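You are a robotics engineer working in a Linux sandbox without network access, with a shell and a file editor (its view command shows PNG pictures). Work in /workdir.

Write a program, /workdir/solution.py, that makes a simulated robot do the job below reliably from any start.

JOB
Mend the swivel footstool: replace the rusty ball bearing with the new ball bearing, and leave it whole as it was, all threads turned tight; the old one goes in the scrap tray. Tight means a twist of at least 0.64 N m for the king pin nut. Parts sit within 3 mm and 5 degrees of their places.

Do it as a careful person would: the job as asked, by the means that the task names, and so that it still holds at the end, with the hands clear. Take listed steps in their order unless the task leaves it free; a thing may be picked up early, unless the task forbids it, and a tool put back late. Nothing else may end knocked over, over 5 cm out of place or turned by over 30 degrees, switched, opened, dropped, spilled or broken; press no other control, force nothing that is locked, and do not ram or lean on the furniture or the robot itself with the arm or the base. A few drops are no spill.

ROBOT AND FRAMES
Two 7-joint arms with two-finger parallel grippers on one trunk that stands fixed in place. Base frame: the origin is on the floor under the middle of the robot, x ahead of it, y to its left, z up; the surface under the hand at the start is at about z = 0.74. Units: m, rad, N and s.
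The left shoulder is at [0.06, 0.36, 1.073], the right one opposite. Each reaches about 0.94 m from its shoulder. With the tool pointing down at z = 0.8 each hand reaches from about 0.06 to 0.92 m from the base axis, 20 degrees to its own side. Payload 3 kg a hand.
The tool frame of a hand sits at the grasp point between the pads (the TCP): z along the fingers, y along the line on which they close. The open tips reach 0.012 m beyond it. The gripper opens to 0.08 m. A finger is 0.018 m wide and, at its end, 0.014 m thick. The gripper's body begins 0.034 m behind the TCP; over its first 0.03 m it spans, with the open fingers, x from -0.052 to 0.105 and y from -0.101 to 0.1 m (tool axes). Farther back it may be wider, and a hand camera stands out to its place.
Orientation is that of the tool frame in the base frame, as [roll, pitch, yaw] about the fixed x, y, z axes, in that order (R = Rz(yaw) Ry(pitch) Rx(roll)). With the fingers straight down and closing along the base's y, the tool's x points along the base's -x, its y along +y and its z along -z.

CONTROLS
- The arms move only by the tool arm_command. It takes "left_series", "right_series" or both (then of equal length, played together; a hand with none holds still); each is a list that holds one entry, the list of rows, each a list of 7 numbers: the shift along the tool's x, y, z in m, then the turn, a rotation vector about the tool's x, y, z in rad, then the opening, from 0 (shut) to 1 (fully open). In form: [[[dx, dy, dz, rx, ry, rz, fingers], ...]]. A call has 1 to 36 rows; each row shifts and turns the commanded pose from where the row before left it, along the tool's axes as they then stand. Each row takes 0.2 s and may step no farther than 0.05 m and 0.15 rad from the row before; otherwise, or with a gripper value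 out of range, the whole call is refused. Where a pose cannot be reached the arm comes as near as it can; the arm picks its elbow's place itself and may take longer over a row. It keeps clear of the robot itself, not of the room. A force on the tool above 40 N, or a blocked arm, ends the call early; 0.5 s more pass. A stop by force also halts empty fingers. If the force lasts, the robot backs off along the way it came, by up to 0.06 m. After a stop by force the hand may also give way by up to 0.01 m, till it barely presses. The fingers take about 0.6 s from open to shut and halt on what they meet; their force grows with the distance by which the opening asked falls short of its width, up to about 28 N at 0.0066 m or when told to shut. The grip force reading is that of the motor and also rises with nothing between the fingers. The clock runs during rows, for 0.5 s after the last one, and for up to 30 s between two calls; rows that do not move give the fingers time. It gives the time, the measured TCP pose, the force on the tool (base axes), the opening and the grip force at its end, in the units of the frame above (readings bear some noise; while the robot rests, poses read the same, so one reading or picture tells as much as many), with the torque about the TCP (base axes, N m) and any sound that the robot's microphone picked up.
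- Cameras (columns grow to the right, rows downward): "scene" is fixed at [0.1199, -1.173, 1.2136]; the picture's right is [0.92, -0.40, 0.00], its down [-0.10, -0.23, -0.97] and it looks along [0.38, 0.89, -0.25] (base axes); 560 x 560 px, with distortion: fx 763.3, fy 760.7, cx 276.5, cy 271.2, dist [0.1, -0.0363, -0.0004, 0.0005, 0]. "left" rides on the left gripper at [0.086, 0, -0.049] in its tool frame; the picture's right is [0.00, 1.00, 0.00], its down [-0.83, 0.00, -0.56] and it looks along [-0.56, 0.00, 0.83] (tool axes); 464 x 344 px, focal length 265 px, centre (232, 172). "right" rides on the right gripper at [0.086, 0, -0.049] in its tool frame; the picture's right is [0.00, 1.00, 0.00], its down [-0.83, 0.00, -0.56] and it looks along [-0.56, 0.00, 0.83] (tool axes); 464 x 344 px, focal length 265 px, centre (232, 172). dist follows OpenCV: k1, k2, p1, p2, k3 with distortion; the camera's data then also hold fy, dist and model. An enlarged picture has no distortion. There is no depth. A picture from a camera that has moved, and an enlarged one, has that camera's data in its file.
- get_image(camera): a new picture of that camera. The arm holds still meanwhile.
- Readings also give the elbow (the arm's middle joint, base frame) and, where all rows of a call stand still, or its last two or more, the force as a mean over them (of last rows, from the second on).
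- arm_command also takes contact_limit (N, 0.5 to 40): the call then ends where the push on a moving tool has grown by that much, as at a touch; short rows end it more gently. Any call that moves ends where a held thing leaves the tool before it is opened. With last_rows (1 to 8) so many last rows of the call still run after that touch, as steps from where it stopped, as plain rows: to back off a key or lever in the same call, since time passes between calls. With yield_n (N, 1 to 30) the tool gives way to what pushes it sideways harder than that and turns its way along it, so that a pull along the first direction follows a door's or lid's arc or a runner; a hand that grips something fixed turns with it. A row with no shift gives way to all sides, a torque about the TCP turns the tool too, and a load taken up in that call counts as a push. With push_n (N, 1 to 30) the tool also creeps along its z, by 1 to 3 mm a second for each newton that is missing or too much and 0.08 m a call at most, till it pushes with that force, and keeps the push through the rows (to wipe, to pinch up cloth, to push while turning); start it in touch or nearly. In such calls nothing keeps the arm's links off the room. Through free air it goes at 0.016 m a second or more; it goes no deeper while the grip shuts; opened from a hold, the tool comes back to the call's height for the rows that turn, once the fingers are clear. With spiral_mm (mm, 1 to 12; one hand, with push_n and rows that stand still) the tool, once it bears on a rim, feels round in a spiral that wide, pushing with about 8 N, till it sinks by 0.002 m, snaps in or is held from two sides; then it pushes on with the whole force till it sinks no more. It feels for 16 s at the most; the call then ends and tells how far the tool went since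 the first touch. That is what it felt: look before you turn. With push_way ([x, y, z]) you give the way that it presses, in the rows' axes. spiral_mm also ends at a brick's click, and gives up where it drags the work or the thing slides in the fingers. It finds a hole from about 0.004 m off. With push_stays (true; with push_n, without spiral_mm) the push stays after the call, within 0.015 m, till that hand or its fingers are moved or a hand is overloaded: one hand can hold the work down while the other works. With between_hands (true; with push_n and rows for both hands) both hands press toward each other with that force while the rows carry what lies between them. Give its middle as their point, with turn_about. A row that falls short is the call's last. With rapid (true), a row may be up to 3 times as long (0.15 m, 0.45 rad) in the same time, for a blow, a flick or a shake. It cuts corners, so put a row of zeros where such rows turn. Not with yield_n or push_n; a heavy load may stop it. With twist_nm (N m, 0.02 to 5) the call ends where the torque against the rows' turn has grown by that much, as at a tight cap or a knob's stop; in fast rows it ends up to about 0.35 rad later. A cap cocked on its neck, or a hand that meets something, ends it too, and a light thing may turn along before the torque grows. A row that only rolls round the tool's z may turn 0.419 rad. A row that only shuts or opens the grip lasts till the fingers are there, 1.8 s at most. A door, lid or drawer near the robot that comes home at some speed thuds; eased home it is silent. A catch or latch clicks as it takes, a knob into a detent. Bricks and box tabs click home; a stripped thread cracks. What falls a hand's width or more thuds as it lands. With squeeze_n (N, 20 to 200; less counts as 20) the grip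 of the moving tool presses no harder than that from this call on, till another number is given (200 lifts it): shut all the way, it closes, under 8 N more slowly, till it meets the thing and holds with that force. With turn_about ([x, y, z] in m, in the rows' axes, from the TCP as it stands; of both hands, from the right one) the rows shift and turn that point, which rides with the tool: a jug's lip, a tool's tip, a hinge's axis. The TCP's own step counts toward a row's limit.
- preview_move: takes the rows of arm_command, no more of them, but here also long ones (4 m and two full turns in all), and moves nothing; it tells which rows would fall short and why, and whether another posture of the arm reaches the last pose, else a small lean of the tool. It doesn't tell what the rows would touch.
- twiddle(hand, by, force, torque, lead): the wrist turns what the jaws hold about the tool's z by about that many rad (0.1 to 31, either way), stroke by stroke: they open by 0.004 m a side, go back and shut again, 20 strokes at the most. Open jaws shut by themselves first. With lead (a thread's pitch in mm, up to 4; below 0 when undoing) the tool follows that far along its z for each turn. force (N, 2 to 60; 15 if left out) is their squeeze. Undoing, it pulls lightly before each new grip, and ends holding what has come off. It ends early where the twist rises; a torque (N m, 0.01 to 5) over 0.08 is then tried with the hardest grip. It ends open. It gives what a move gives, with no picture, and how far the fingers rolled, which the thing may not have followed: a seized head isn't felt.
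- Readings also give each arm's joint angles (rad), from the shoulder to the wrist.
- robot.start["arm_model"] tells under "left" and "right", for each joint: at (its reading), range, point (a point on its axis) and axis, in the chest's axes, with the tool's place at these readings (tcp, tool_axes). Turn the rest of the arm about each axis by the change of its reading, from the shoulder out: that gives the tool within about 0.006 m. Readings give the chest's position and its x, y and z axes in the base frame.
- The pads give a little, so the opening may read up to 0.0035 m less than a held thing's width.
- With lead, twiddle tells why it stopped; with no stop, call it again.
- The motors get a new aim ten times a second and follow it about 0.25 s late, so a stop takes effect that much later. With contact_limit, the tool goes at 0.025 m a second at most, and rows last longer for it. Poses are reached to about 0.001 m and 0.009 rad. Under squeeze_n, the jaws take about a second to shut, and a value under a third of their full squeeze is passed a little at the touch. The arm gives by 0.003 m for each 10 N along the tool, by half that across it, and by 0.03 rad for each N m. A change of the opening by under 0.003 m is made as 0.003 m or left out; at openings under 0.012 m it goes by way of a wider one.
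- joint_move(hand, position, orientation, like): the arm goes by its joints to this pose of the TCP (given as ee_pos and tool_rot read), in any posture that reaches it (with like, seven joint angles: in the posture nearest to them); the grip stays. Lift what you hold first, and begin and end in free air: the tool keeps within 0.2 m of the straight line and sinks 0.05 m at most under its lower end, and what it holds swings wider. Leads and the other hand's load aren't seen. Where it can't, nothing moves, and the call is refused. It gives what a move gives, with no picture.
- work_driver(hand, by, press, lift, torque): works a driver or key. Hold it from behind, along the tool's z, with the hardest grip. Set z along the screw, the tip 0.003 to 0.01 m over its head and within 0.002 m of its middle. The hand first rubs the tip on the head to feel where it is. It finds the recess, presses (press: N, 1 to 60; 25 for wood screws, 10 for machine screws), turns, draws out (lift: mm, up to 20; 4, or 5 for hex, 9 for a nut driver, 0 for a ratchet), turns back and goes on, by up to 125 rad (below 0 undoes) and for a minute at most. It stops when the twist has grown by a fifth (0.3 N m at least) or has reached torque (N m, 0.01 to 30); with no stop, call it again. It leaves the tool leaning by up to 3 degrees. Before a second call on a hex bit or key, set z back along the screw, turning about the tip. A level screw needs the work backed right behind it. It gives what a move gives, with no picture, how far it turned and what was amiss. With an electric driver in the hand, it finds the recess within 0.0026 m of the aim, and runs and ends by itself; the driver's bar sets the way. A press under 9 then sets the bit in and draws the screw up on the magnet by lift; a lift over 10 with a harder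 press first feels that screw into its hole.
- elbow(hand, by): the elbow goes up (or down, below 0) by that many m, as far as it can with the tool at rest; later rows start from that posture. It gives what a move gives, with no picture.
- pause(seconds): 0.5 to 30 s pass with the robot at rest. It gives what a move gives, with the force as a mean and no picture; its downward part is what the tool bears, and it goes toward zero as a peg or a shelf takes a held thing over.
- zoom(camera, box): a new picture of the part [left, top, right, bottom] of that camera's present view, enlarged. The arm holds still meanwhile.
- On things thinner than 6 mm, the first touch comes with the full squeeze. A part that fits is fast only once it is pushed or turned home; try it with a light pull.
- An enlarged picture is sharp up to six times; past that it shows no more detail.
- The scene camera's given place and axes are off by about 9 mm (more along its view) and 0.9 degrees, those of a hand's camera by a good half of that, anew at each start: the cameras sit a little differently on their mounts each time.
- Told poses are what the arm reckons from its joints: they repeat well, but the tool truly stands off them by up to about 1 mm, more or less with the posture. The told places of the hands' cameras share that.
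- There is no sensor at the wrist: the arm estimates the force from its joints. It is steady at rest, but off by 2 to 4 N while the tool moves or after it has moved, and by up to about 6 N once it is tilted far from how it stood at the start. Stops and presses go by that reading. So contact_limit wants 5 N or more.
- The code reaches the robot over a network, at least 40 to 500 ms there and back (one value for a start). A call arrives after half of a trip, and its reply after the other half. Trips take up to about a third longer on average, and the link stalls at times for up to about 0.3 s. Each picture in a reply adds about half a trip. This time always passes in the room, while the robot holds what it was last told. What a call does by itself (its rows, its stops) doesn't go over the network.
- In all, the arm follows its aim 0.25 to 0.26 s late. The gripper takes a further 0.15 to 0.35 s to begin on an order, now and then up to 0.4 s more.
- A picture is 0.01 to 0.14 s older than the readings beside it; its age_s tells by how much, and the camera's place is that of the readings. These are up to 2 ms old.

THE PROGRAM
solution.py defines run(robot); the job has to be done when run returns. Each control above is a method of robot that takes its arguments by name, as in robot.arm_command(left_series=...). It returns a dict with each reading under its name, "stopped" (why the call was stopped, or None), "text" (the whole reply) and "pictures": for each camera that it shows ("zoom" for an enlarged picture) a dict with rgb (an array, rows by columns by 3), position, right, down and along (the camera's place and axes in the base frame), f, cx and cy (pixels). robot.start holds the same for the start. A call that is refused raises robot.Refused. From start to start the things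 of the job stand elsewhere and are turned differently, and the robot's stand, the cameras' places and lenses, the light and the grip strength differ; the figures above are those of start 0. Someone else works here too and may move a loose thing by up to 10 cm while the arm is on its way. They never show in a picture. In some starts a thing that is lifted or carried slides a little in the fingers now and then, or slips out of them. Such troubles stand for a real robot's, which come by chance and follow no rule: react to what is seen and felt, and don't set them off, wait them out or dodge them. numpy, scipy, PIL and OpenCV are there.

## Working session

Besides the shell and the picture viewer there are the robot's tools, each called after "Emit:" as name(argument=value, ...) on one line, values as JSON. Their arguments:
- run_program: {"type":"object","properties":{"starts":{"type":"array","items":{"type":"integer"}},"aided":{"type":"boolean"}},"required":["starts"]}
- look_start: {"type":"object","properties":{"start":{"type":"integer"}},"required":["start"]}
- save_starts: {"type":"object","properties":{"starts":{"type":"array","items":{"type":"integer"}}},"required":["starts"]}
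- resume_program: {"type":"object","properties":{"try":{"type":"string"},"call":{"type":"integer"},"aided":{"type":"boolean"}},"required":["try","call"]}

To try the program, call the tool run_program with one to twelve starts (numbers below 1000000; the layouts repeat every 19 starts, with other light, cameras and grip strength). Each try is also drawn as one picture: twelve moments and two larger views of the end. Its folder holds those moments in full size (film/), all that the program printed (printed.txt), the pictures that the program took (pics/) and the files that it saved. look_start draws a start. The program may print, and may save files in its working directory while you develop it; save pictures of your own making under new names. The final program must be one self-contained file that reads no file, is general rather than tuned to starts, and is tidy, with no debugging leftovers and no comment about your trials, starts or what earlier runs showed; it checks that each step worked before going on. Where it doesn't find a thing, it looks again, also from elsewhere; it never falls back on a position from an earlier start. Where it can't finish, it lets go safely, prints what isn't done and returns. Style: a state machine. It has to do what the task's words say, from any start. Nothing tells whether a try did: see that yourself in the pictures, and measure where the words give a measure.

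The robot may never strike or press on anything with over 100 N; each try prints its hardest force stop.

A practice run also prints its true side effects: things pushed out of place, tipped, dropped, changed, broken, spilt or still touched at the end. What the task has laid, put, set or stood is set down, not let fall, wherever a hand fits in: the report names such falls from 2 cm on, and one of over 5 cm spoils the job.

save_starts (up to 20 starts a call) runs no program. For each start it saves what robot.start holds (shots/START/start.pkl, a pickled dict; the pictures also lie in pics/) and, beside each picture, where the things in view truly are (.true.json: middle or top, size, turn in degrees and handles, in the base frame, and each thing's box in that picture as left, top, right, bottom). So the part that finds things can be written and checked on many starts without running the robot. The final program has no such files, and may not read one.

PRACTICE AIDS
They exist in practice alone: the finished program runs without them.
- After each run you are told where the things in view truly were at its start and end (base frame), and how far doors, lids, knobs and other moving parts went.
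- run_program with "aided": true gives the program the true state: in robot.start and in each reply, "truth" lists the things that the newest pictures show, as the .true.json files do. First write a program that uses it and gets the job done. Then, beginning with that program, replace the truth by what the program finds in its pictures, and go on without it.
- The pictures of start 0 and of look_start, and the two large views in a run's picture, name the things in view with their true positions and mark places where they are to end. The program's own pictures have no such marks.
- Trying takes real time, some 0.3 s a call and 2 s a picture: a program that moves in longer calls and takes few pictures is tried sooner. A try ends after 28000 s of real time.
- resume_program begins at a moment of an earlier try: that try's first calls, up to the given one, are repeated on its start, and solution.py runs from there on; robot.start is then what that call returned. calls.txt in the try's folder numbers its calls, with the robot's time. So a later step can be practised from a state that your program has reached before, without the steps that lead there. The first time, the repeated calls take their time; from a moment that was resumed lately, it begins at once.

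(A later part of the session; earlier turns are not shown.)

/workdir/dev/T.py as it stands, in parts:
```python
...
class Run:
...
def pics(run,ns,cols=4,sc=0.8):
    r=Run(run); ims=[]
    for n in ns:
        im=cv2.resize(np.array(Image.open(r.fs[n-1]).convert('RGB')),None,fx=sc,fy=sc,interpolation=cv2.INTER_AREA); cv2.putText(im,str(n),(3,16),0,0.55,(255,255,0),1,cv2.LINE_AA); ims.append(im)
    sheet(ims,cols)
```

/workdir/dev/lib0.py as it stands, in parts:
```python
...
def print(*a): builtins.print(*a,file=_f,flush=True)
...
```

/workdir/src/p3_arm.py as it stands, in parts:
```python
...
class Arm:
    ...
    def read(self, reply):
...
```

Emit:
run_program(starts=[54,2,18,4,8,27,5,29,14,34,23,7], aided=true)

```text
start 54: the program ran to its end; ended at 1677 s after 546 calls; force stops 0; side effects: none; picture: runs/041_start54/film.png
truly, at the start (base frame, m): footstool base middle [0.634, 0.318, 0.812], turned -50.0 degrees; new ball bearing middle [0.701, 0.044, 0.745], turned -82.0 degrees; seat cross middle [0.634, 0.318, 0.871], turned -50.0 degrees; round wooden seat middle [0.634, 0.318, 0.886], turned -50.0 degrees; king pin nut middle [0.634, 0.318, 0.88], turned -50.0 degrees; swivel scrap top [0.707, -0.099, 0.744], turned -91.0 degrees; spanner middle [0.551, -0.016, 0.745], turned -60.0 degrees; scrap tray middle [0.707, -0.099, 0.752], turned -91.0 degrees; leaflet middle [0.89, -0.139, 0.873], turned -88.0 degrees
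truly, at the end (base frame, m): footstool base middle [0.634, 0.317, 0.812], turned -50.0 degrees; new ball bearing middle [0.701, 0.044, 0.745], turned -82.0 degrees; bearing ring middle [0.634, 0.317, 0.862], turned -47.0 degrees; seat cross middle [0.634, 0.317, 0.871], turned -38.0 degrees; round wooden seat middle [0.386, 0.589, 0.763], turned 35.0 degrees; king pin nut middle [0.634, 0.317, 0.88], turned -50.0 degrees; swivel scrap top [0.707, -0.099, 0.744], turned -91.0 degrees
Trying again, since the spanner slipped out of the fingers.
Trying again, since the spanner slipped out of the fingers.
Trying again, since the spanner slipped out of the fingers.
Trying again, since the spanner slipped out of the fingers.
Trying again, since the spanner slipped out of the fingers.
Trying again, since the spanner slipped out of the fingers.
Leaving a step undone, since the spanner is nowhere to be seen.
Not done: the rusty bearing is not in the tray; the new bearing is not in the stool; the nut is not tightened; the spanner is not back in its place; the seat is not back on.

start 2: the program ran to its end; ended at 738 s after 338 calls; force stops 0; side effects: swivel spanner is still touched; picture: runs/041_start2/film.png
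truly, at the start (base frame, m): footstool base middle [0.785, 0.167, 0.812], turned -19.0 degrees; new ball bearing middle [0.701, -0.126, 0.745], turned -69.0 degrees; seat cross middle [0.785, 0.167, 0.871], turned -19.0 degrees; round wooden seat middle [0.785, 0.167, 0.886], turned -19.0 degrees; swivel scrap top [0.677, -0.242, 0.744], turned -90.0 degrees; scrap tray middle [0.677, -0.242, 0.752], turned -90.0 degrees; spanner middle [0.556, -0.2, 0.745], turned -75.0 degrees; leaflet middle [0.897, -0.273, 0.873], turned -91.0 degrees
truly, at the end (base frame, m): footstool base middle [0.769, 0.165, 0.812], turned -11.0 degrees; new ball bearing middle [0.701, -0.126, 0.745], turned -69.0 degrees; bearing ring middle [0.769, 0.165, 0.862], turned -20.0 degrees; seat cross middle [0.768, 0.165, 0.871], turned -44.0 degrees; round wooden seat middle [0.534, 0.471, 0.763], turned 13.0 degrees; king pin nut middle [0.769, 0.165, 0.88], turned -11.0 degrees; swivel scrap top [0.677, -0.242, 0.744], turned -90.0 degrees; spanner middle [0.828, 0.294, 0.798], turned -133.0 degrees
Trying again, since the spanner slipped out of the fingers.
Trying again, since the left arm fell short of its way.
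Trying again, since the spanner slipped out of the fingers.
Trying again, since the left arm fell short of its way.

start 18: the program ran to its end; ended at 445 s after 242 calls; force stops 0; side effects: swivel spanner is still touched; picture: runs/041_start18/film.png
truly, at the start (base frame, m): footstool base middle [0.799, 0.236, 0.812], turned -6.0 degrees; new ball bearing middle [0.75, -0.055, 0.745], turned -107.0 degrees; seat cross middle [0.799, 0.236, 0.871], turned -6.0 degrees; round wooden seat middle [0.799, 0.236, 0.886], turned -6.0 degrees; king pin nut middle [0.799, 0.236, 0.88], turned -6.0 degrees; swivel scrap top [0.756, -0.232, 0.744], turned -105.0 degrees; spanner middle [0.618, -0.192, 0.745], turned -83.0 degrees
truly, at the end (base frame, m): footstool base middle [0.799, 0.236, 0.812], turned -6.0 degrees; new ball bearing middle [0.75, -0.055, 0.745], turned -107.0 degrees; bearing ring middle [0.799, 0.236, 0.862], turned 5.0 degrees; seat cross middle [0.799, 0.236, 0.871], turned 39.0 degrees; round wooden seat middle [0.55, 0.53, 0.763], turned 19.0 degrees; king pin nut middle [0.799, 0.236, 0.88], turned -6.0 degrees; rusty ball bearing middle [0.799, 0.236, 0.853], turned 0.0 degrees; swivel scrap top [0.756, -0.232, 0.744], turned -105.0 degrees; spanner middle [0.834, 0.353, 0.912], turned -110.0 degrees
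Trying again, since the spanner slipped out of the fingers.
Trying again, since the spanner slipped out of the fingers.
Trying again, since the jaw did not go onto the nut.

start 4: the program ran to its end; ended at 540 s after 297 calls; force stops 0; side effects: none; picture: runs/041_start4/film.png
truly, at the start (base frame, m): footstool base middle [0.677, 0.19, 0.812], turned -85.0 degrees; new ball bearing middle [0.762, -0.062, 0.745], turned -79.0 degrees; seat cross middle [0.677, 0.19, 0.871], turned -85.0 degrees; round wooden seat middle [0.677, 0.19, 0.886], turned -85.0 degrees; king pin nut middle [0.677, 0.19, 0.88], turned -85.0 degrees; swivel scrap top [0.794, -0.293, 0.744], turned -103.0 degrees; spanner middle [0.609, -0.216, 0.745], turned -56.0 degrees; scrap tray middle [0.794, -0.293, 0.752], turned -103.0 degrees
truly, at the end (base frame, m): footstool base middle [0.677, 0.19, 0.812], turned -85.0 degrees; new ball bearing middle [0.762, -0.062, 0.745], turned -79.0 degrees; bearing ring middle [0.677, 0.189, 0.862], turned -76.0 degrees; seat cross middle [0.676, 0.189, 0.871], turned -48.0 degrees; round wooden seat middle [0.43, 0.484, 0.763], turned 18.0 degrees; king pin nut middle [0.677, 0.19, 0.88], turned -85.0 degrees; swivel scrap top [0.794, -0.293, 0.744], turned -103.0 degrees; spanner middle [0.695, 0.48, 0.745], turned -115.0 degrees
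Trying again, since the spanner slipped out of the fingers.
Trying again, since the spanner slipped out of the fingers.
Trying again, since the spanner slipped out of the fingers.

start 8: the program ran to its end; ended at 565 s after 334 calls; force stops 0; side effects: swivel spanner is still touched; picture: runs/041_start8/film.png
truly, at the start (base frame, m): footstool base middle [0.589, 0.23, 0.812], turned -43.0 degrees; new ball bearing middle [0.599, -0.097, 0.745], turned -106.0 degrees; seat cross middle [0.589, 0.23, 0.871], turned -43.0 degrees; round wooden seat middle [0.589, 0.23, 0.886], turned -43.0 degrees; king pin nut middle [0.589, 0.23, 0.88], turned -43.0 degrees; swivel scrap top [0.645, -0.206, 0.744], turned -90.0 degrees; spanner middle [0.507, -0.103, 0.745], turned -81.0 degrees
truly, at the end (base frame, m): footstool base middle [0.585, 0.228, 0.812], turned -43.0 degrees; new ball bearing middle [0.599, -0.097, 0.745], turned -106.0 degrees; bearing ring middle [0.586, 0.228, 0.862], turned -43.0 degrees; seat cross middle [0.585, 0.228, 0.871], turned -41.0 degrees; round wooden seat middle [0.355, 0.545, 0.763], turned 32.0 degrees; king pin nut middle [0.585, 0.228, 0.88], turned -43.0 degrees; rusty ball bearing middle [0.586, 0.228, 0.853], turned -43.0 degrees; swivel scrap top [0.645, -0.206, 0.744], turned -90.0 degrees; spanner middle [0.692, 0.305, 0.913], turned -148.0 degrees
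Trying again, since the spanner slipped out of the fingers.
Trying again, since the spanner slipped out of the fingers.
Trying again, since the spanner slipped out of the fingers.
Trying again, since the spanner slipped out of the fingers.
Trying again, since the spanner slipped out of the fingers.
Trying again, since the spanner slipped out of the fingers.
Trying again, since the jaw did not go onto the nut.

start 27: the program ran to its end; ended at 640 s after 359 calls; force stops 0; side effects: swivel spanner is still touched; picture: runs/041_start27/film.png
truly, at the start (base frame, m): footstool base middle [0.589, 0.23, 0.812], turned -43.0 degrees; new ball bearing middle [0.599, -0.097, 0.745], turned -106.0 degrees; seat cross middle [0.589, 0.23, 0.871], turned -43.0 degrees; round wooden seat middle [0.589, 0.23, 0.886], turned -43.0 degrees; swivel scrap top [0.645, -0.206, 0.744], turned -90.0 degrees; spanner middle [0.507, -0.103, 0.745], turned -81.0 degrees; scrap tray middle [0.645, -0.206, 0.752], turned -90.0 degrees; leaflet middle [0.834, -0.204, 0.873], turned -85.0 degrees
truly, at the end (base frame, m): footstool base middle [0.584, 0.234, 0.812], turned -40.0 degrees; new ball bearing middle [0.599, -0.097, 0.745], turned -106.0 degrees; bearing ring middle [0.584, 0.234, 0.862], turned -40.0 degrees; seat cross middle [0.584, 0.234, 0.871], turned -38.0 degrees; round wooden seat middle [0.356, 0.544, 0.763], turned 32.0 degrees; king pin nut middle [0.584, 0.234, 0.88], turned -39.0 degrees; rusty ball bearing middle [0.584, 0.234, 0.853], turned -40.0 degrees; spanner middle [0.671, 0.307, 0.913], turned -143.0 degrees
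Trying again, since the spanner slipped out of the fingers.
Trying again, since the spanner slipped out of the fingers.
Trying again, since the spanner slipped out of the fingers.

start 5: the program ran to its end; ended at 932 s after 452 calls; force stops 0; side effects: swivel spanner is still touched; picture: runs/041_start5/film.png
truly, at the start (base frame, m): footstool base middle [0.77, 0.299, 0.812], turned -82.0 degrees; new ball bearing middle [0.767, -0.019, 0.745], turned -123.0 degrees; bearing ring middle [0.77, 0.299, 0.862], turned -82.0 degrees; seat cross middle [0.77, 0.299, 0.871], turned -82.0 degrees; round wooden seat middle [0.77, 0.299, 0.886], turned -82.0 degrees; rusty ball bearing middle [0.77, 0.299, 0.853], turned -82.0 degrees; swivel scrap top [0.769, -0.163, 0.744], turned -115.0 degrees; spanner middle [0.618, -0.084, 0.745], turned -79.0 degrees
truly, at the end (base frame, m): footstool base middle [0.771, 0.298, 0.812], turned -82.0 degrees; new ball bearing middle [0.767, -0.019, 0.745], turned -123.0 degrees; bearing ring middle [0.771, 0.298, 0.862], turned -64.0 degrees; seat cross middle [0.771, 0.298, 0.871], turned -2.0 degrees; round wooden seat middle [0.521, 0.59, 0.763], turned 27.0 degrees; king pin nut middle [0.771, 0.298, 0.88], turned -12.0 degrees; rusty ball bearing middle [0.771, 0.298, 0.853], turned -76.0 degrees; swivel scrap top [0.769, -0.163, 0.744], turned -115.0 degrees; spanner middle [0.814, 0.404, 0.912], turned -115.0 degrees
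Trying again, since the spanner slipped out of the fingers.
Trying again, since the spanner slipped out of the fingers.
Trying again, since the spanner slipped out of the fingers.
Trying again, since the spanner slipped out of the fingers.
Trying again, since the fingers missed the spanner.

start 29: the program ran to its end; ended at 534 s after 282 calls; force stops 0; side effects: none; picture: runs/041_start29/film.png
truly, at the start (base frame, m): footstool base middle [0.641, 0.352, 0.812], turned -121.0 degrees; new ball bearing middle [0.699, 0.08, 0.745], turned -105.0 degrees; seat cross middle [0.641, 0.352, 0.871], turned -121.0 degrees; round wooden seat middle [0.641, 0.352, 0.886], turned -121.0 degrees; king pin nut middle [0.641, 0.352, 0.88], turned -121.0 degrees; swivel scrap top [0.755, -0.107, 0.744], turned -104.0 degrees; spanner middle [0.579, 0.014, 0.745], turned -117.0 degrees; scrap tray middle [0.755, -0.107, 0.752], turned -104.0 degrees
truly, at the end (base frame, m): footstool base middle [0.64, 0.352, 0.812], turned -121.0 degrees; new ball bearing middle [0.699, 0.08, 0.745], turned -105.0 degrees; bearing ring middle [0.64, 0.351, 0.862], turned -122.0 degrees; seat cross middle [0.64, 0.351, 0.871], turned -128.0 degrees; round wooden seat middle [0.415, 0.589, 0.763], turned -147.0 degrees; king pin nut middle [0.64, 0.352, 0.88], turned -121.0 degrees; rusty ball bearing middle [0.641, 0.352, 0.853], turned -121.0 degrees; swivel scrap top [0.755, -0.107, 0.744], turned -104.0 degrees; spanner middle [0.414, 0.186, 0.745], turned -137.0 degrees
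Trying again, since the spanner slipped out of the fingers.
Trying again, since the spanner slipped out of the fingers.
Trying again, since the spanner slipped out of the fingers.
Trying again, since the spanner slipped out of the fingers.

start 14: the program ran to its end; ended at 655 s after 334 calls; force stops 0; side effects: none; picture: runs/041_start14/film.png
truly, at the start (base frame, m): footstool base middle [0.684, 0.153, 0.812], turned -62.0 degrees; new ball bearing middle [0.613, -0.14, 0.745], turned -52.0 degrees; seat cross middle [0.684, 0.153, 0.871], turned -62.0 degrees; round wooden seat middle [0.684, 0.153, 0.886], turned -62.0 degrees; swivel scrap top [0.692, -0.266, 0.744], turned -106.0 degrees; scrap tray middle [0.692, -0.266, 0.752], turned -106.0 degrees; spanner middle [0.528, -0.183, 0.745], turned -88.0 degrees; leaflet middle [0.896, -0.272, 0.873], turned -82.0 degrees
truly, at the end (base frame, m): footstool base middle [0.684, 0.153, 0.812], turned -62.0 degrees; new ball bearing middle [0.613, -0.14, 0.745], turned -52.0 degrees; bearing ring middle [0.684, 0.153, 0.862], turned -60.0 degrees; seat cross middle [0.685, 0.153, 0.871], turned -51.0 degrees; round wooden seat middle [0.431, 0.455, 0.763], turned 15.0 degrees; king pin nut middle [0.684, 0.153, 0.88], turned -62.0 degrees; swivel scrap top [0.692, -0.266, 0.744], turned -106.0 degrees; spanner middle [0.711, 0.439, 0.745], turned 59.0 degrees
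Trying again, since the spanner slipped out of the fingers.
Trying again, since the spanner slipped out of the fingers.
Trying again, since the spanner slipped out of the fingers.
Trying again, since the fingers missed the spanner.
Trying again, since the fingers missed the spanner.

start 34: the program ran to its end; ended at 794 s after 351 calls; force stops 0; side effects: swivel spanner is still touched; picture: runs/041_start34/film.png
truly, at the start (base frame, m): footstool base middle [0.797, 0.282, 0.812], turned 12.0 degrees; new ball bearing middle [0.764, 0.039, 0.745], turned -112.0 degrees; seat cross middle [0.797, 0.282, 0.871], turned 12.0 degrees; round wooden seat middle [0.797, 0.282, 0.886], turned 12.0 degrees; swivel scrap top [0.74, -0.116, 0.744], turned -108.0 degrees; spanner middle [0.626, -0.05, 0.745], turned -94.0 degrees
truly, at the end (base frame, m): footstool base middle [0.798, 0.28, 0.812], turned 12.0 degrees; new ball bearing middle [0.764, 0.039, 0.745], turned -112.0 degrees; bearing ring middle [0.798, 0.28, 0.862], turned 10.0 degrees; seat cross middle [0.798, 0.279, 0.871], turned 19.0 degrees; round wooden seat middle [0.551, 0.576, 0.763], turned 23.0 degrees; king pin nut middle [0.798, 0.28, 0.88], turned 54.0 degrees; rusty ball bearing middle [0.798, 0.28, 0.853], turned 8.0 degrees; spanner middle [0.784, 0.393, 0.914], turned -79.0 degrees
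Trying again, since the spanner slipped out of the fingers.
Trying again, since the fingers missed the spanner.
Trying again, since the spanner slipped out of the fingers.
Trying again, since the spanner slipped out of the fingers.

start 23: the program ran to its end; ended at 597 s after 292 calls; force stops 0; side effects: none; picture: runs/041_start23/film.png
truly, at the start (base frame, m): footstool base middle [0.677, 0.19, 0.812], turned -85.0 degrees; new ball bearing middle [0.762, -0.062, 0.745], turned -79.0 degrees; bearing ring middle [0.677, 0.19, 0.862], turned -85.0 degrees; seat cross middle [0.677, 0.19, 0.871], turned -85.0 degrees; round wooden seat middle [0.677, 0.19, 0.886], turned -85.0 degrees; king pin nut middle [0.677, 0.19, 0.88], turned -85.0 degrees; rusty ball bearing middle [0.677, 0.19, 0.853], turned -85.0 degrees; swivel scrap top [0.794, -0.293, 0.744], turned -103.0 degrees; spanner middle [0.609, -0.216, 0.745], turned -56.0 degrees
truly, at the end (base frame, m): footstool base middle [0.677, 0.19, 0.812], turned -85.0 degrees; new ball bearing middle [0.762, -0.062, 0.745], turned -79.0 degrees; bearing ring middle [0.677, 0.189, 0.862], turned -75.0 degrees; seat cross middle [0.676, 0.19, 0.871], turned -42.0 degrees; round wooden seat middle [0.446, 0.486, 0.763], turned 18.0 degrees; king pin nut middle [0.677, 0.19, 0.88], turned -85.0 degrees; rusty ball bearing middle [0.677, 0.19, 0.853], turned -81.0 degrees; swivel scrap top [0.794, -0.293, 0.744], turned -103.0 degrees; spanner middle [0.677, 0.447, 0.745], turned -144.0 degrees
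Trying again, since the spanner slipped out of the fingers.
Trying again, since the left arm fell short of its way.
Trying again, since the spanner slipped out of the fingers.
Trying again, since the spanner slipped out of the fingers.
Trying again, since the fingers missed the spanner.

start 7: the program ran to its end; ended at 1097 s after 330 calls; force stops 0; side effects: none; picture: runs/041_start7/film.png
truly, at the start (base frame, m): footstool base middle [0.585, 0.172, 0.812], turned -20.0 degrees; new ball bearing middle [0.69, -0.076, 0.745], turned -119.0 degrees; seat cross middle [0.585, 0.172, 0.871], turned -20.0 degrees; round wooden seat middle [0.585, 0.172, 0.886], turned -20.0 degrees; swivel scrap top [0.692, -0.275, 0.744], turned -99.0 degrees; spanner middle [0.578, -0.211, 0.745], turned -86.0 degrees; scrap tray middle [0.692, -0.275, 0.752], turned -99.0 degrees
truly, at the end (base frame, m): footstool base middle [0.585, 0.172, 0.812], turned -20.0 degrees; new ball bearing middle [0.69, -0.076, 0.745], turned -119.0 degrees; bearing ring middle [0.585, 0.172, 0.862], turned -25.0 degrees; seat cross middle [0.584, 0.173, 0.871], turned -44.0 degrees; round wooden seat middle [0.386, 0.471, 0.763], turned 79.0 degrees; king pin nut middle [0.585, 0.172, 0.88], turned -20.0 degrees; swivel scrap top [0.692, -0.275, 0.744], turned -99.0 degrees
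Trying again, since the spanner slipped out of the fingers.
Trying again, since the spanner slipped out of the fingers.
Leaving a step undone, since the spanner is nowhere to be seen.
Not done: the rusty bearing is not in the tray; the new bearing is not in the stool; the nut is not tightened; the spanner is not back in its place; the seat is not back on.
```

```bash
cd /workdir; for s in 2 18 4 8 27 5 29 14 34 23 7 54; do echo "=== $s"; grep -a "INDUCED\|pinch\|laid out\|SETBACK\|STUCK\|edgewise\|drag\|SHORT\|peek\|STOP \|END" runs/041_start$s/log.txt | grep -av "twist at\|slipped" | sed 's/stopped in row/row/; s/(left hand): //; s/; the commanded pose is now the measured one//' | cut -c1-175; done
```

```text
=== 2
 231.6 p48 INDUCED DROP spanner (838.6 259.4 898.7|55.0° t3.0) (793.6 190.0 889.3|-125.5° t0.5) stool (785.6 167.0 885.3|-19.5° t0.0)
 266.3 p52 drag spanner (763.6 217.1 793.9|-157.9° t17.0) left (879.4 263.9 776.2|-66.7° t35.0) [-56.57  56.57  -0.  ]
 283.9 p52 dragged (867.6 278.2 780.4|-66.2° t35.8) [1.1 0.  4.9]
 311.1 p57 drag spanner (772.6 201.9 794.8|-143.7° t27.8) left (869.5 290.3 780.9|-64.9° t18.0) [-69.28  40.    -0.  ]
 332.6 p57 dragged (809.3 318.0 755.0|-64.9° t18.8) [ 7.  -4.2  9.6]
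 362.4 p62 drag spanner (753.3 211.2 789.4|-149.6° t15.1) left (861.3 286.1 776.7|-65.3° t18.0) [-40.    69.28  -0.  ]
 383.6 p62 dragged (835.0 329.6 755.0|-64.8° t18.7) [ 0.5  0.9 -0.7]
 409.7 p66 pinch left (885.5 307.6 762.8|-143.7° t16.0) along -164 of (757.0 213.2 787.7|-144.9° t16.7)
 438.5 p66 SHORT left (928.3 359.9 795.4|-144.1° t16.1) (902.7 331.1 794.5|-143.6° t16.4) [0.082, 1.452, -0.054, 0.464, -0.159, 1.014, -2.356]
 438.5 p66 SETBACK the left arm fell short of its way 
 447.1 p66 peek 235 [([0.46, 0.135, 0.913], -138.0, 2)]
 458.3 p66 laid out None (565.8 234.1 760.3|-134.9° t29.2) (565.6 235.3 762.1|-134.9° t29.5) 0.0158 [-0.7  0.8 -1.3]
 508.7 p73 INDUCED DROP spanner (809.8 262.3 905.0|62.8° t1.6) (775.0 188.0 898.9|-117.7° t0.1) stool (770.4 164.1 885.3|-19.5° t0.0)
 540.1 p77 drag spanner (742.3 203.7 790.1|-150.5° t16.8) left (864.3 276.4 775.9|-65.9° t18.0) [-56.57  56.57  -0.  ]
 559.7 p77 dragged (839.1 305.7 779.8|-65.4° t18.5) [ 0.7 -0.3  0.5]
 710.1 p96 pinch left (848.8 302.8 760.8|-133.4° t0.0) along -144 of (751.8 200.3 789.4|-135.9° t26.9)
 737.5 p96 SHORT left (885.2 368.5 793.5|-133.7° t0.3) (863.5 332.5 792.9|-133.5° t0.2) [-0.082, 1.45, 0.447, 0.45, -0.463, 1.281, -2.215]
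 737.5 p96 SETBACK the left arm fell short of its way 
 737.5 p96 END real 926
=== 18
 244.8 p47 INDUCED DROP spanner (785.0 295.6 938.4|68.1° t1.3) (757.8 219.2 930.3|-112.1° t0.4) stool (799.2 234.8 884.3|-6.0° t0.0)
 268.3 p52 pinch left (801.3 266.5 893.1|68.2° t0.0) along -4 of (800.3 264.0 890.0|-108.4° t46.9)
 289.9 p52 INDUCED DROP spanner (802.4 288.4 1034.8|68.4° t0.2) (800.9 284.7 1034.8|-111.6° t0.2) stool (799.2 234.8 884.3|-6.0° t0.0)
 313.8 p57 pinch left (798.0 264.1 892.5|73.7° t0.0) along 6 of (799.2 268.2 888.2|-107.1° t45.6)
 332.1 p57 INDUCED DROP spanner (797.1 264.1 894.3|73.7° t0.2) (799.1 268.4 890.5|-107.1° t45.7) stool (799.2 234.8 884.3|-6.0° t0.0)
 351.2 p57 peek 195 [([0.518, 0.2, 0.868], 53.0, 65)]
 364.9 p57 laid out None (595.7 304.1 756.0|-126.2° t0.2) (595.0 305.0 753.6|-125.9° t0.0) 0.038 [ 0.3 -2.3  3. ]
 444.6 p67 SETBACK the jaw did not go onto the nut 
 444.6 p67 END real 517
=== 4
 223.2 p49 INDUCED DROP spanner (782.0 179.2 895.2|-10.7° t1.3) (700.5 191.4 887.2|168.9° t0.6) stool (676.7 189.6 884.4|-84.7° t0.0)
 249.8 p53 pinch left (845.3 156.7 793.0|-44.2° t8.0) along -174 of (724.6 274.2 749.4|135.1° t15.4)
 284.0 p53 peek 176 [([0.775, 0.422, 0.884], 5.0, 40)]
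 296.6 p53 laid out None (627.6 410.6 752.3|-175.2° t0.1) (625.0 410.0 753.6|-175.0° t0.0) 0.0242 [ 0.7 -2.4  1. ]
 348.5 p60 INDUCED DROP spanner (684.7 252.4 939.0|48.8° t1.8) (633.1 188.9 931.4|-131.3° t0.3) stool (676.7 189.6 884.4|-84.7° t0.0)
 371.5 p66 pinch left (666.6 224.1 888.1|52.7° t0.0) along -4 of (664.9 221.9 891.0|-131.1° t46.2)
 399.1 p66 peek 228 [([0.702, 0.486, 0.86], -118.0, 72)]
 401.6 p66 laid out row 7 the force on the tool changed by as much as was asked; the commanded pose now lies on the row's line, as far along as the tool got (687.5 459.8 934.7
 402.8 p66 laid out row 3 the force on the tool changed by as much as was asked; the commanded pose now lies on the row's line, as far along as the tool got (686.7 459.1 933.8
 404.1 p66 laid out row 3 the force on the tool changed by as much as was asked; the commanded pose now lies on the row's line, as far along as the tool got (686.7 458.3 932.2
 447.2 p74 INDUCED DROP spanner (685.0 251.9 938.0|48.2° t1.6) (633.1 189.3 930.2|-131.5° t0.5) stool (677.1 189.9 884.4|-84.7° t0.0)
 468.5 p80 pinch left (658.8 207.1 902.0|50.5° t0.0) along 6 of (661.3 210.1 897.4|-131.4° t49.7)
 495.7 p80 peek 278 [([0.715, 0.514, 0.871], -116.0, 63)]
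 509.0 p80 laid out None (653.7 394.1 755.4|63.5° t0.1) (655.0 395.0 753.6|63.4° t0.0) 0.038 [ 1.8 -1.2  1.4]
 539.8 p84 END real 643
=== 8
 207.4 p46 left STOP row 5 the held thing left the tool (416.1 3.6 770.3|-133.3° t0.2) [-0.1 -1.3 -1.1]
 250.7 p53 INDUCED DROP spanner (551.0 282.2 938.9|91.6° t1.3) (555.9 200.6 931.2|-89.0° t0.5) stool (588.4 230.1 884.6|-43.0° t0.0)
 270.6 p59 pinch left (592.6 245.1 905.4|-74.1° t0.0) along -4 of (593.3 242.7 902.5|-65.3° t53.8)
 287.3 p59 INDUCED DROP spanner (592.7 245.6 922.7|-74.1° t0.1) (593.1 243.0 920.9|-65.3° t54.0) stool (588.4 230.1 884.6|-43.0° t0.0)
 305.3 p63 pinch left (556.6 403.9 753.6|-78.6° t0.0) along -144 of (584.9 264.3 774.9|-78.3° t9.2)
 338.2 p63 peek 202 [([0.689, 0.474, 0.926], 10.0, 173)]
 348.9 p63 laid out None (580.0 454.7 754.8|10.3° t0.3) (580.0 455.0 753.6|10.4° t0.0) 0.0163 [ 1.1 -1.2  0.3]
 396.1 p71 INDUCED DROP spanner (675.4 236.0 938.4|2.5° t1.2) (593.7 235.8 930.0|-176.8° t0.4) stool (588.4 229.8 884.6|-43.0° t0.0)
 421.4 p76 pinch left (610.7 240.2 889.9|-4.2° t0.0) along -4 of (608.1 240.4 892.9|166.8° t51.0)
 446.3 p76 peek 257 [([0.687, 0.526, 0.886], -141.0, 129)]
 449.2 p76 left STOP row 11 the held thing left the tool (630.2 479.8 912.7|39.0° t0.3) [1.4 0.1 0.8]
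 449.2 p76 laid out row 11 the held thing left the tool (630.2 479.8 912.7|39.0° t0.3) (580.0 440.0 753.6|38.7° t0.0) 0.0217 [1.4 0.1 0.8]
 489.9 p82 left STOP row 9 the held thing left the tool (646.3 455.6 784.2|32.5° t0.2) [ 0.3 -1.3 -0.6]
 564.9 p92 SETBACK the jaw did not go onto the nut 
 564.9 p92 END real 686
=== 27
 199.2 p48 INDUCED DROP spanner (576.7 335.0 936.7|91.2° t1.4) (581.5 253.5 929.3|-88.8° t0.6) stool (588.8 230.4 883.8|-42.4° t0.0)
 219.7 p52 pinch left (581.5 412.6 754.7|-73.5° t0.0) along -134 of (619.2 285.2 772.1|-73.7° t7.8)
 252.8 p52 peek 166 [([0.67, 0.471, 0.917], 10.0, 8)]
 262.8 p52 laid out None (579.0 454.3 753.4|10.4° t0.2) (580.0 455.0 753.6|10.4° t0.0) 0.0165 [-1.9 -0.4 -1.1]
 335.9 p62 INDUCED DROP spanner (616.5 299.8 936.9|14.8° t0.8) (538.2 276.2 928.9|-164.5° t0.6) stool (588.8 230.4 883.8|-42.4° t0.0)
 355.1 p67 pinch left (689.3 391.8 753.6|-140.3° t0.0) along -144 of (578.5 299.8 746.4|-140.3° t0.0)
 389.7 p67 peek 224 [([0.691, 0.476, 0.912], 11.0, 0)]
 400.2 p67 laid out None (581.1 455.9 753.7|10.7° t0.3) (580.0 455.0 753.6|10.4° t0.0) 0.0161 [-2.1  2.3 -2.5]
 438.2 p72 INDUCED DROP spanner (616.2 292.8 937.4|23.0° t1.1) (542.1 258.6 929.7|-157.0° t0.5) stool (588.8 230.4 883.8|-42.4° t0.0)
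 456.8 p76 pinch left (696.9 386.5 753.6|-148.2° t0.0) along -184 of (541.5 290.0 767.8|-148.0° t6.5)
 494.3 p76 peek 272 [([0.73, 0.558, 0.956], 38.0, 4)]
 507.3 p76 laid out None (581.0 441.4 755.6|38.8° t0.1) (580.0 440.0 753.6|38.7° t0.0) 0.0243 [-2.   0.1 -2.8]
 639.6 p91 END real 818
=== 5
 231.6 p47 INDUCED DROP spanner (774.7 361.0 942.0|52.0° t2.7) (726.4 294.4 933.5|-128.4° t0.6) stool (769.5 299.1 884.9|-82.0° t0.0)
 256.5 p52 pinch left (752.9 316.4 903.1|48.2° t0.0) along 6 of (755.5 319.3 898.6|-132.6° t49.6)
 288.6 p52 peek 169 [([0.5, 0.248, 0.87], 61.0, 64)]
 302.0 p52 laid out None (566.4 364.4 755.4|-119.4° t0.4) (565.0 365.0 753.6|-119.4° t0.0) 0.0383 [ 0.5 -2.2  0.9]
 354.1 p57 left STOP row 6 the held thing left the tool (565.2 363.9 793.5|60.5° t0.4) [-1.8 -1.2  1.8]
 397.8 p64 INDUCED DROP spanner (626.4 360.2 938.0|55.1° t0.3) (581.3 290.5 933.2|-125.3° t1.0) stool (769.5 299.1 884.9|-82.0° t0.0)
 422.4 p68 pinch left (620.1 343.3 753.6|54.2° t0.0) along -64 of (582.6 291.5 750.8|-125.9° t1.0)
 457.6 p68 peek 243 [([0.541, 0.325, 0.883], 61.0, 14)]
 467.5 p68 laid out row 3 the force on the tool changed by as much as was asked; the commanded pose now lies on the row's line, as far along as the tool got (564.8 365.4 753.4
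 514.4 p75 INDUCED DROP spanner (773.4 361.6 940.5|52.4° t1.4) (726.0 295.0 931.9|-128.1° t0.6) stool (769.5 299.1 884.9|-82.0° t0.0)
 539.6 p80 pinch left (753.6 321.2 901.8|50.0° t0.0) along 6 of (756.3 324.3 891.5|-132.6° t47.0)
 559.0 p80 SETBACK the fingers missed the spanner 
 628.6 p91 drag spanner (765.2 335.9 878.4|-142.0° t42.1) left (769.6 358.6 879.1|29.9° t0.0) [-77.27 -20.71  -0.  ]
 646.8 p91 dragged (692.1 336.4 840.4|29.5° t0.2) [-0.2 -1.   4.5]
 703.3 p98 pinch left (846.2 417.7 759.5|-154.4° t0.0) along -144 of (718.5 356.5 785.5|-155.0° t12.6)
 743.5 p98 peek 339 [([0.519, 0.281, 0.881], -119.0, 52)]
 754.6 p98 laid out None (564.4 363.9 754.1|-119.2° t0.4) (565.0 365.0 753.6|-119.4° t0.0) 0.0162 [-1.3 -1.9  1.1]
 931.8 p114 END real 1282
=== 29
 178.1 p44 left STOP row 3 the held thing left the tool (581.0 80.7 938.2|64.7° t0.6) [1.  1.3 1.6]
 224.0 p53 INDUCED DROP spanner (660.4 451.8 893.1|73.9° t2.2) (640.6 373.6 884.1|-107.2° t0.9) stool (640.8 352.0 884.8|-120.7° t0.0)
 249.3 p57 pinch left (680.8 513.0 754.6|-124.2° t0.0) along -144 of (600.7 395.0 775.0|-124.3° t8.4)
 282.0 p57 INDUCED DROP spanner (625.7 443.1 1057.6|-89.6° t0.2) (626.7 299.1 1057.6|-89.6° t0.2) stool (640.8 352.0 884.8|-120.7° t0.0)
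 427.1 p80 INDUCED DROP spanner (720.9 418.3 906.3|45.2° t2.1) (661.5 363.0 899.7|-134.9° t0.1) stool (640.5 351.9 884.8|-120.7° t0.0)
 456.4 p84 pinch left (788.4 460.6 753.6|-109.5° t0.0) along -164 of (734.1 307.7 775.7|-109.7° t8.8)
 491.5 p84 peek 264 [([0.382, 0.158, 0.864], -138.0, 61)]
 504.0 p84 laid out row 16 the force on the tool changed by as much as was asked; the commanded pose now lies on the row's line, as far along as the tool got (461.2 229.8 755.
 533.5 p88 END real 650
=== 14
 213.3 p49 INDUCED DROP spanner (707.7 245.5 891.0|71.6° t2.3) (685.2 167.6 882.6|-108.0° t0.8) stool (684.8 153.8 884.0|-62.5° t0.0)
 237.0 p53 pinch left (748.8 335.2 753.6|-122.7° t0.0) along -154 of (666.1 206.5 768.3|-123.1° t9.5)
 272.8 p53 peek 177 [([0.768, 0.433, 0.936], 31.0, 8)]
 284.0 p53 laid out None (653.3 365.0 756.0|30.4° t0.2) (655.0 365.0 753.6|30.5° t0.0) 0.0163 [-0.8 -0.2 -1.3]
 328.9 p61 INDUCED DROP spanner (727.7 199.5 938.7|12.6° t0.9) (649.5 179.1 930.0|-167.9° t0.6) stool (684.6 153.6 884.0|-62.5° t0.0)
 385.7 p70 INDUCED DROP spanner (727.7 200.2 918.7|11.8° t2.0) (647.3 180.3 914.4|-167.9° t1.8) stool (684.6 153.6 884.0|-62.5° t0.0)
 455.8 p83 pinch left (781.3 203.5 863.2|16.5° t0.0) along -134 of (656.1 166.4 833.1|-162.6° t15.2)
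 474.9 p83 SETBACK the fingers missed the spanner 
 534.0 p93 pinch left (833.7 205.9 757.3|155.1° t0.0) along -164 of (685.4 274.8 745.0|155.1° t4.4)
 563.5 p93 SETBACK the fingers missed the spanner 
 582.7 p97 pinch left (859.5 189.6 783.8|152.2° t8.0) along -194 of (690.6 278.7 749.5|151.4° t13.6)
 620.4 p97 peek 318 [([0.765, 0.53, 0.951], 59.0, 7)]
 634.1 p97 laid out None (656.5 350.9 752.9|58.9° t0.5) (655.0 350.0 753.6|59.0° t0.0) 0.0242 [0.  0.  1.9]
 654.9 p101 END real 872
=== 34
 266.2 p46 INDUCED DROP spanner (765.5 335.3 940.5|86.6° t1.9) (763.6 253.5 932.1|-93.6° t0.3) stool (797.2 281.4 884.9|13.1° t0.0)
 329.2 p59 pinch left (803.2 292.3 903.6|-89.2° t0.0) along 6 of (803.1 296.1 899.1|-77.1° t54.4)
 351.1 p59 SETBACK the fingers missed the spanner 
 370.2 p64 pinch left (789.0 459.8 753.6|-74.8° t0.0) along -134 of (824.1 330.5 746.4|-74.8° t0.0)
 408.2 p64 peek 190 [([0.549, 0.271, 0.903], -121.0, 1)]
 419.6 p64 laid out None (596.1 351.8 753.7|-121.3° t0.2) (595.0 350.0 753.6|-121.1° t0.0) 0.0162 [-1.1 -3.8  3.1]
 471.1 p70 INDUCED DROP spanner (765.6 335.6 921.7|86.8° t2.2) (763.8 253.4 913.9|-93.3° t0.4) stool (797.4 281.7 884.9|13.1° t0.0)
 556.8 p84 pinch left (793.6 292.7 902.4|80.7° t0.0) along 6 of (794.2 296.5 897.8|-110.4° t54.0)
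 575.7 p84 INDUCED DROP spanner (793.0 292.7 912.5|81.0° t0.2) (794.0 296.6 908.8|-110.4° t54.0) stool (797.4 281.7 884.9|13.1° t0.0)
 609.9 p89 pinch left (813.0 311.6 889.8|-84.7° t0.0) along -4 of (813.3 308.7 886.6|-76.0° t48.6)
 643.3 p89 peek 277 [([0.513, 0.244, 0.874], 61.0, 90)]
 648.8 p89 laid out row 17 the force on the tool changed by as much as was asked; the commanded pose now lies on the row's line, as far along as the tool got (553.3 316.4 895.
 656.7 p89 laid out row 35 the force on the tool changed by as much as was asked; the commanded pose now lies on the row's line, as far along as the tool got (576.4 360.7 774.
 793.3 p101 END real 1046
=== 23
 250.3 p48 INDUCED DROP spanner (781.6 177.4 936.8|-11.0° t2.1) (700.0 190.3 928.4|168.7° t0.9) stool (676.6 189.3 884.5|-85.5° t0.0)
 284.1 p52 pinch left (822.6 152.1 763.1|150.9° t0.0) along -134 of (708.5 215.7 793.2|148.9° t21.8)
 312.9 p52 SHORT left (896.9 132.7 795.2|150.9° t0.3) (834.5 150.3 795.1|150.9° t0.2) [0.091, 1.491, 0.728, 0.435, -0.752, 1.33, -3.266]
 312.9 p52 SETBACK the left arm fell short of its way 
 325.4 p52 peek 170 [([0.725, 0.445, 0.875], 51.0, 73)]
 335.7 p52 laid out row 3 the force on the tool changed by as much as was asked; the commanded pose now lies on the row's line, as far along as the tool got (665.9 397.7 770.1
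 383.6 p58 INDUCED DROP spanner (738.9 274.9 937.1|48.8° t1.8) (687.3 211.6 929.6|-131.2° t0.8) stool (676.7 189.4 884.5|-85.5° t0.0)
 407.2 p62 pinch left (767.4 335.2 755.6|-135.9° t16.0) along -194 of (662.6 233.5 878.5|-134.5° t41.3)
 444.5 p62 left STOP row 23 the held thing left the tool (760.3 461.4 1099.7|21.4° t1.5) [0.3 0.4 4. ]
 455.2 p65 pinch left (839.2 480.1 753.6|-36.9° t0.0) along -134 of (946.3 399.7 746.3|-36.9° t3.6)
 483.2 p65 peek 236 [([0.744, 0.46, 0.904], 34.0, 179)]
 494.2 p65 laid out None (668.3 409.7 753.8|34.6° t0.1) (670.0 410.0 753.6|34.7° t0.0) 0.0165 [-1.   0.2  0.9]
 541.2 p70 SETBACK the fingers missed the spanner 
 595.9 p75 END real 670
=== 7
 218.5 p48 INDUCED DROP spanner (638.9 200.9 921.5|-6.1° t1.3) (557.9 206.5 913.9|173.9° t0.4) stool (585.0 171.7 884.5|-19.5° t0.0)
 244.0 p52 pinch left (594.7 169.0 902.5|1.6° t0.0) along 6 of (598.5 169.1 897.9|-164.2° t56.3)
 263.0 p52 INDUCED DROP spanner (631.3 158.8 934.1|1.5° t0.6) (637.3 159.0 934.1|-178.5° t0.6) stool (585.0 171.7 884.5|-19.5° t0.0)
1060.0 p147 STUCK the spanner is nowhere to be seen
1097.1 p147 END real 1815
=== 54
 201.8 p43 right STOP row 11 (right hand): the held thing left the tool (459.6 5.5 939.9|42.0° t0.1) [1.  1.  1.3]
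 304.6 p56 INDUCED DROP spanner (635.1 421.2 891.5|85.2° t1.8) (631.0 339.3 884.8|-95.6° t0.3) stool (633.9 317.5 884.9|-49.1° t0.0)
 330.4 p60 pinch left (633.9 529.5 753.6|-100.0° t0.0) along -174 of (604.0 360.5 778.9|-100.9° t14.7)
 364.3 p60 peek 197 [([0.323, 0.17, 0.942], -128.0, 0)]
 377.4 p60 laid out None (430.7 306.8 752.5|-128.7° t0.2) (430.0 305.0 753.6|-128.5° t0.0) 0.0241 [ 0.9 -0.5 -1.8]
 483.8 p71 INDUCED DROP spanner (667.1 370.5 938.1|24.7° t1.3) (593.8 333.9 930.7|-155.7° t0.4) stool (633.9 317.5 884.9|-49.1° t0.0)
 665.6 p96 left STOP row 8 the held thing left the tool (626.5 543.7 780.1|-160.5° t0.1) [ 1.3 -0.3 -3.1]
 709.6 p102 left STOP row 4 the held thing left the tool (628.1 542.6 879.8|-164.4° t0.2) [ 0.5  0.  -1.4]
 767.6 p111 INDUCED DROP spanner (726.1 370.4 892.6|25.4° t0.5) (651.2 331.6 884.0|-155.5° t0.7) stool (633.9 317.6 884.9|-49.1° t0.0)
1643.8 p217 STUCK the spanner is nowhere to be seen
1677.0 p217 END real 2434
```

```bash
cd /workdir && cat > dev/whole.py <<'EOF'
import sys
exec(open('/workdir/dev/T.py').read())
run,a,b=sys.argv[1],int(sys.argv[2]),int(sys.argv[3]); name=sys.argv[4] if len(sys.argv)>4 else 'spanner'
r=Run('/workdir/runs/'+run); ns=[]
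for m in r.meta:
    if a<=m['n']<=b and m['f']<300 and m['position'][2]>1.09 and (not ns or np.abs(m['position']-r.meta[ns[-1]-1]['position']).max()>0.01):
        ns.append(m['n']); print(m['n'],np.round(1000*m['position']),[(np.round(1000*np.array(t['centre'])),t['yaw'],t['tilt']) for t in m['truth'] if name in t['name'] and 'centre' in t])
pics('/workdir/runs/'+run,ns[:12],4,1.0)
EOF
python3 dev/whole.py 041_start7 53 100; cp /tmp/a.png /tmp/b.png; python3 dev/whole.py 041_start54 112 165
```

```text
53 [ 707.  138. 1130.] [(array([675., 166., 824.]), 175.0, 92)]
57 [ 658.  278. 1130.] [(array([675., 166., 824.]), 175.0, 92)]
64 [ 511.  279. 1130.] [(array([675., 166., 824.]), 175.0, 92)]
72 [ 467.  119. 1130.] [(array([675., 166., 824.]), 175.0, 92)]
75 [ 575.  180. 1130.] [(array([675., 166., 824.]), 175.0, 92)]
78 [ 437.  185. 1130.] [(array([675., 166., 824.]), 175.0, 92)]
85 [ 572.  359. 1130.] [(array([675., 166., 824.]), 175.0, 92)]
87 [ 579.  -70. 1129.] [(array([675., 166., 824.]), 175.0, 92)]
93 [ 625.  161. 1130.] [(array([675., 166., 824.]), 175.0, 92)]
99 [ 436.  360. 1170.] [(array([675., 166., 824.]), 175.0, 92)]
112 [ 744.  380. 1130.] [(array([748., 368., 756.]), -133.0, 90)]
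118 [ 612.  444. 1131.] [(array([748., 368., 756.]), -133.0, 90)]
122 [ 506.  340. 1130.] [(array([748., 368., 756.]), -133.0, 90)]
127 [ 588.  196. 1131.] [(array([748., 368., 756.]), -133.0, 90)]
135 [ 642.  340. 1130.] [(array([748., 368., 756.]), -133.0, 90)]
139 [ 527.  367. 1130.] [(array([748., 368., 756.]), -133.0, 90)]
146 [ 591.  407. 1130.] [(array([748., 368., 756.]), -133.0, 90)]
154 [ 620.  172. 1130.] [(array([748., 368., 756.]), -133.0, 90)]
159 [ 645.  259. 1129.] [(array([748., 368., 756.]), -133.0, 90)]
165 [ 435.  359. 1168.] [(array([748., 368., 756.]), -133.0, 90)]
```

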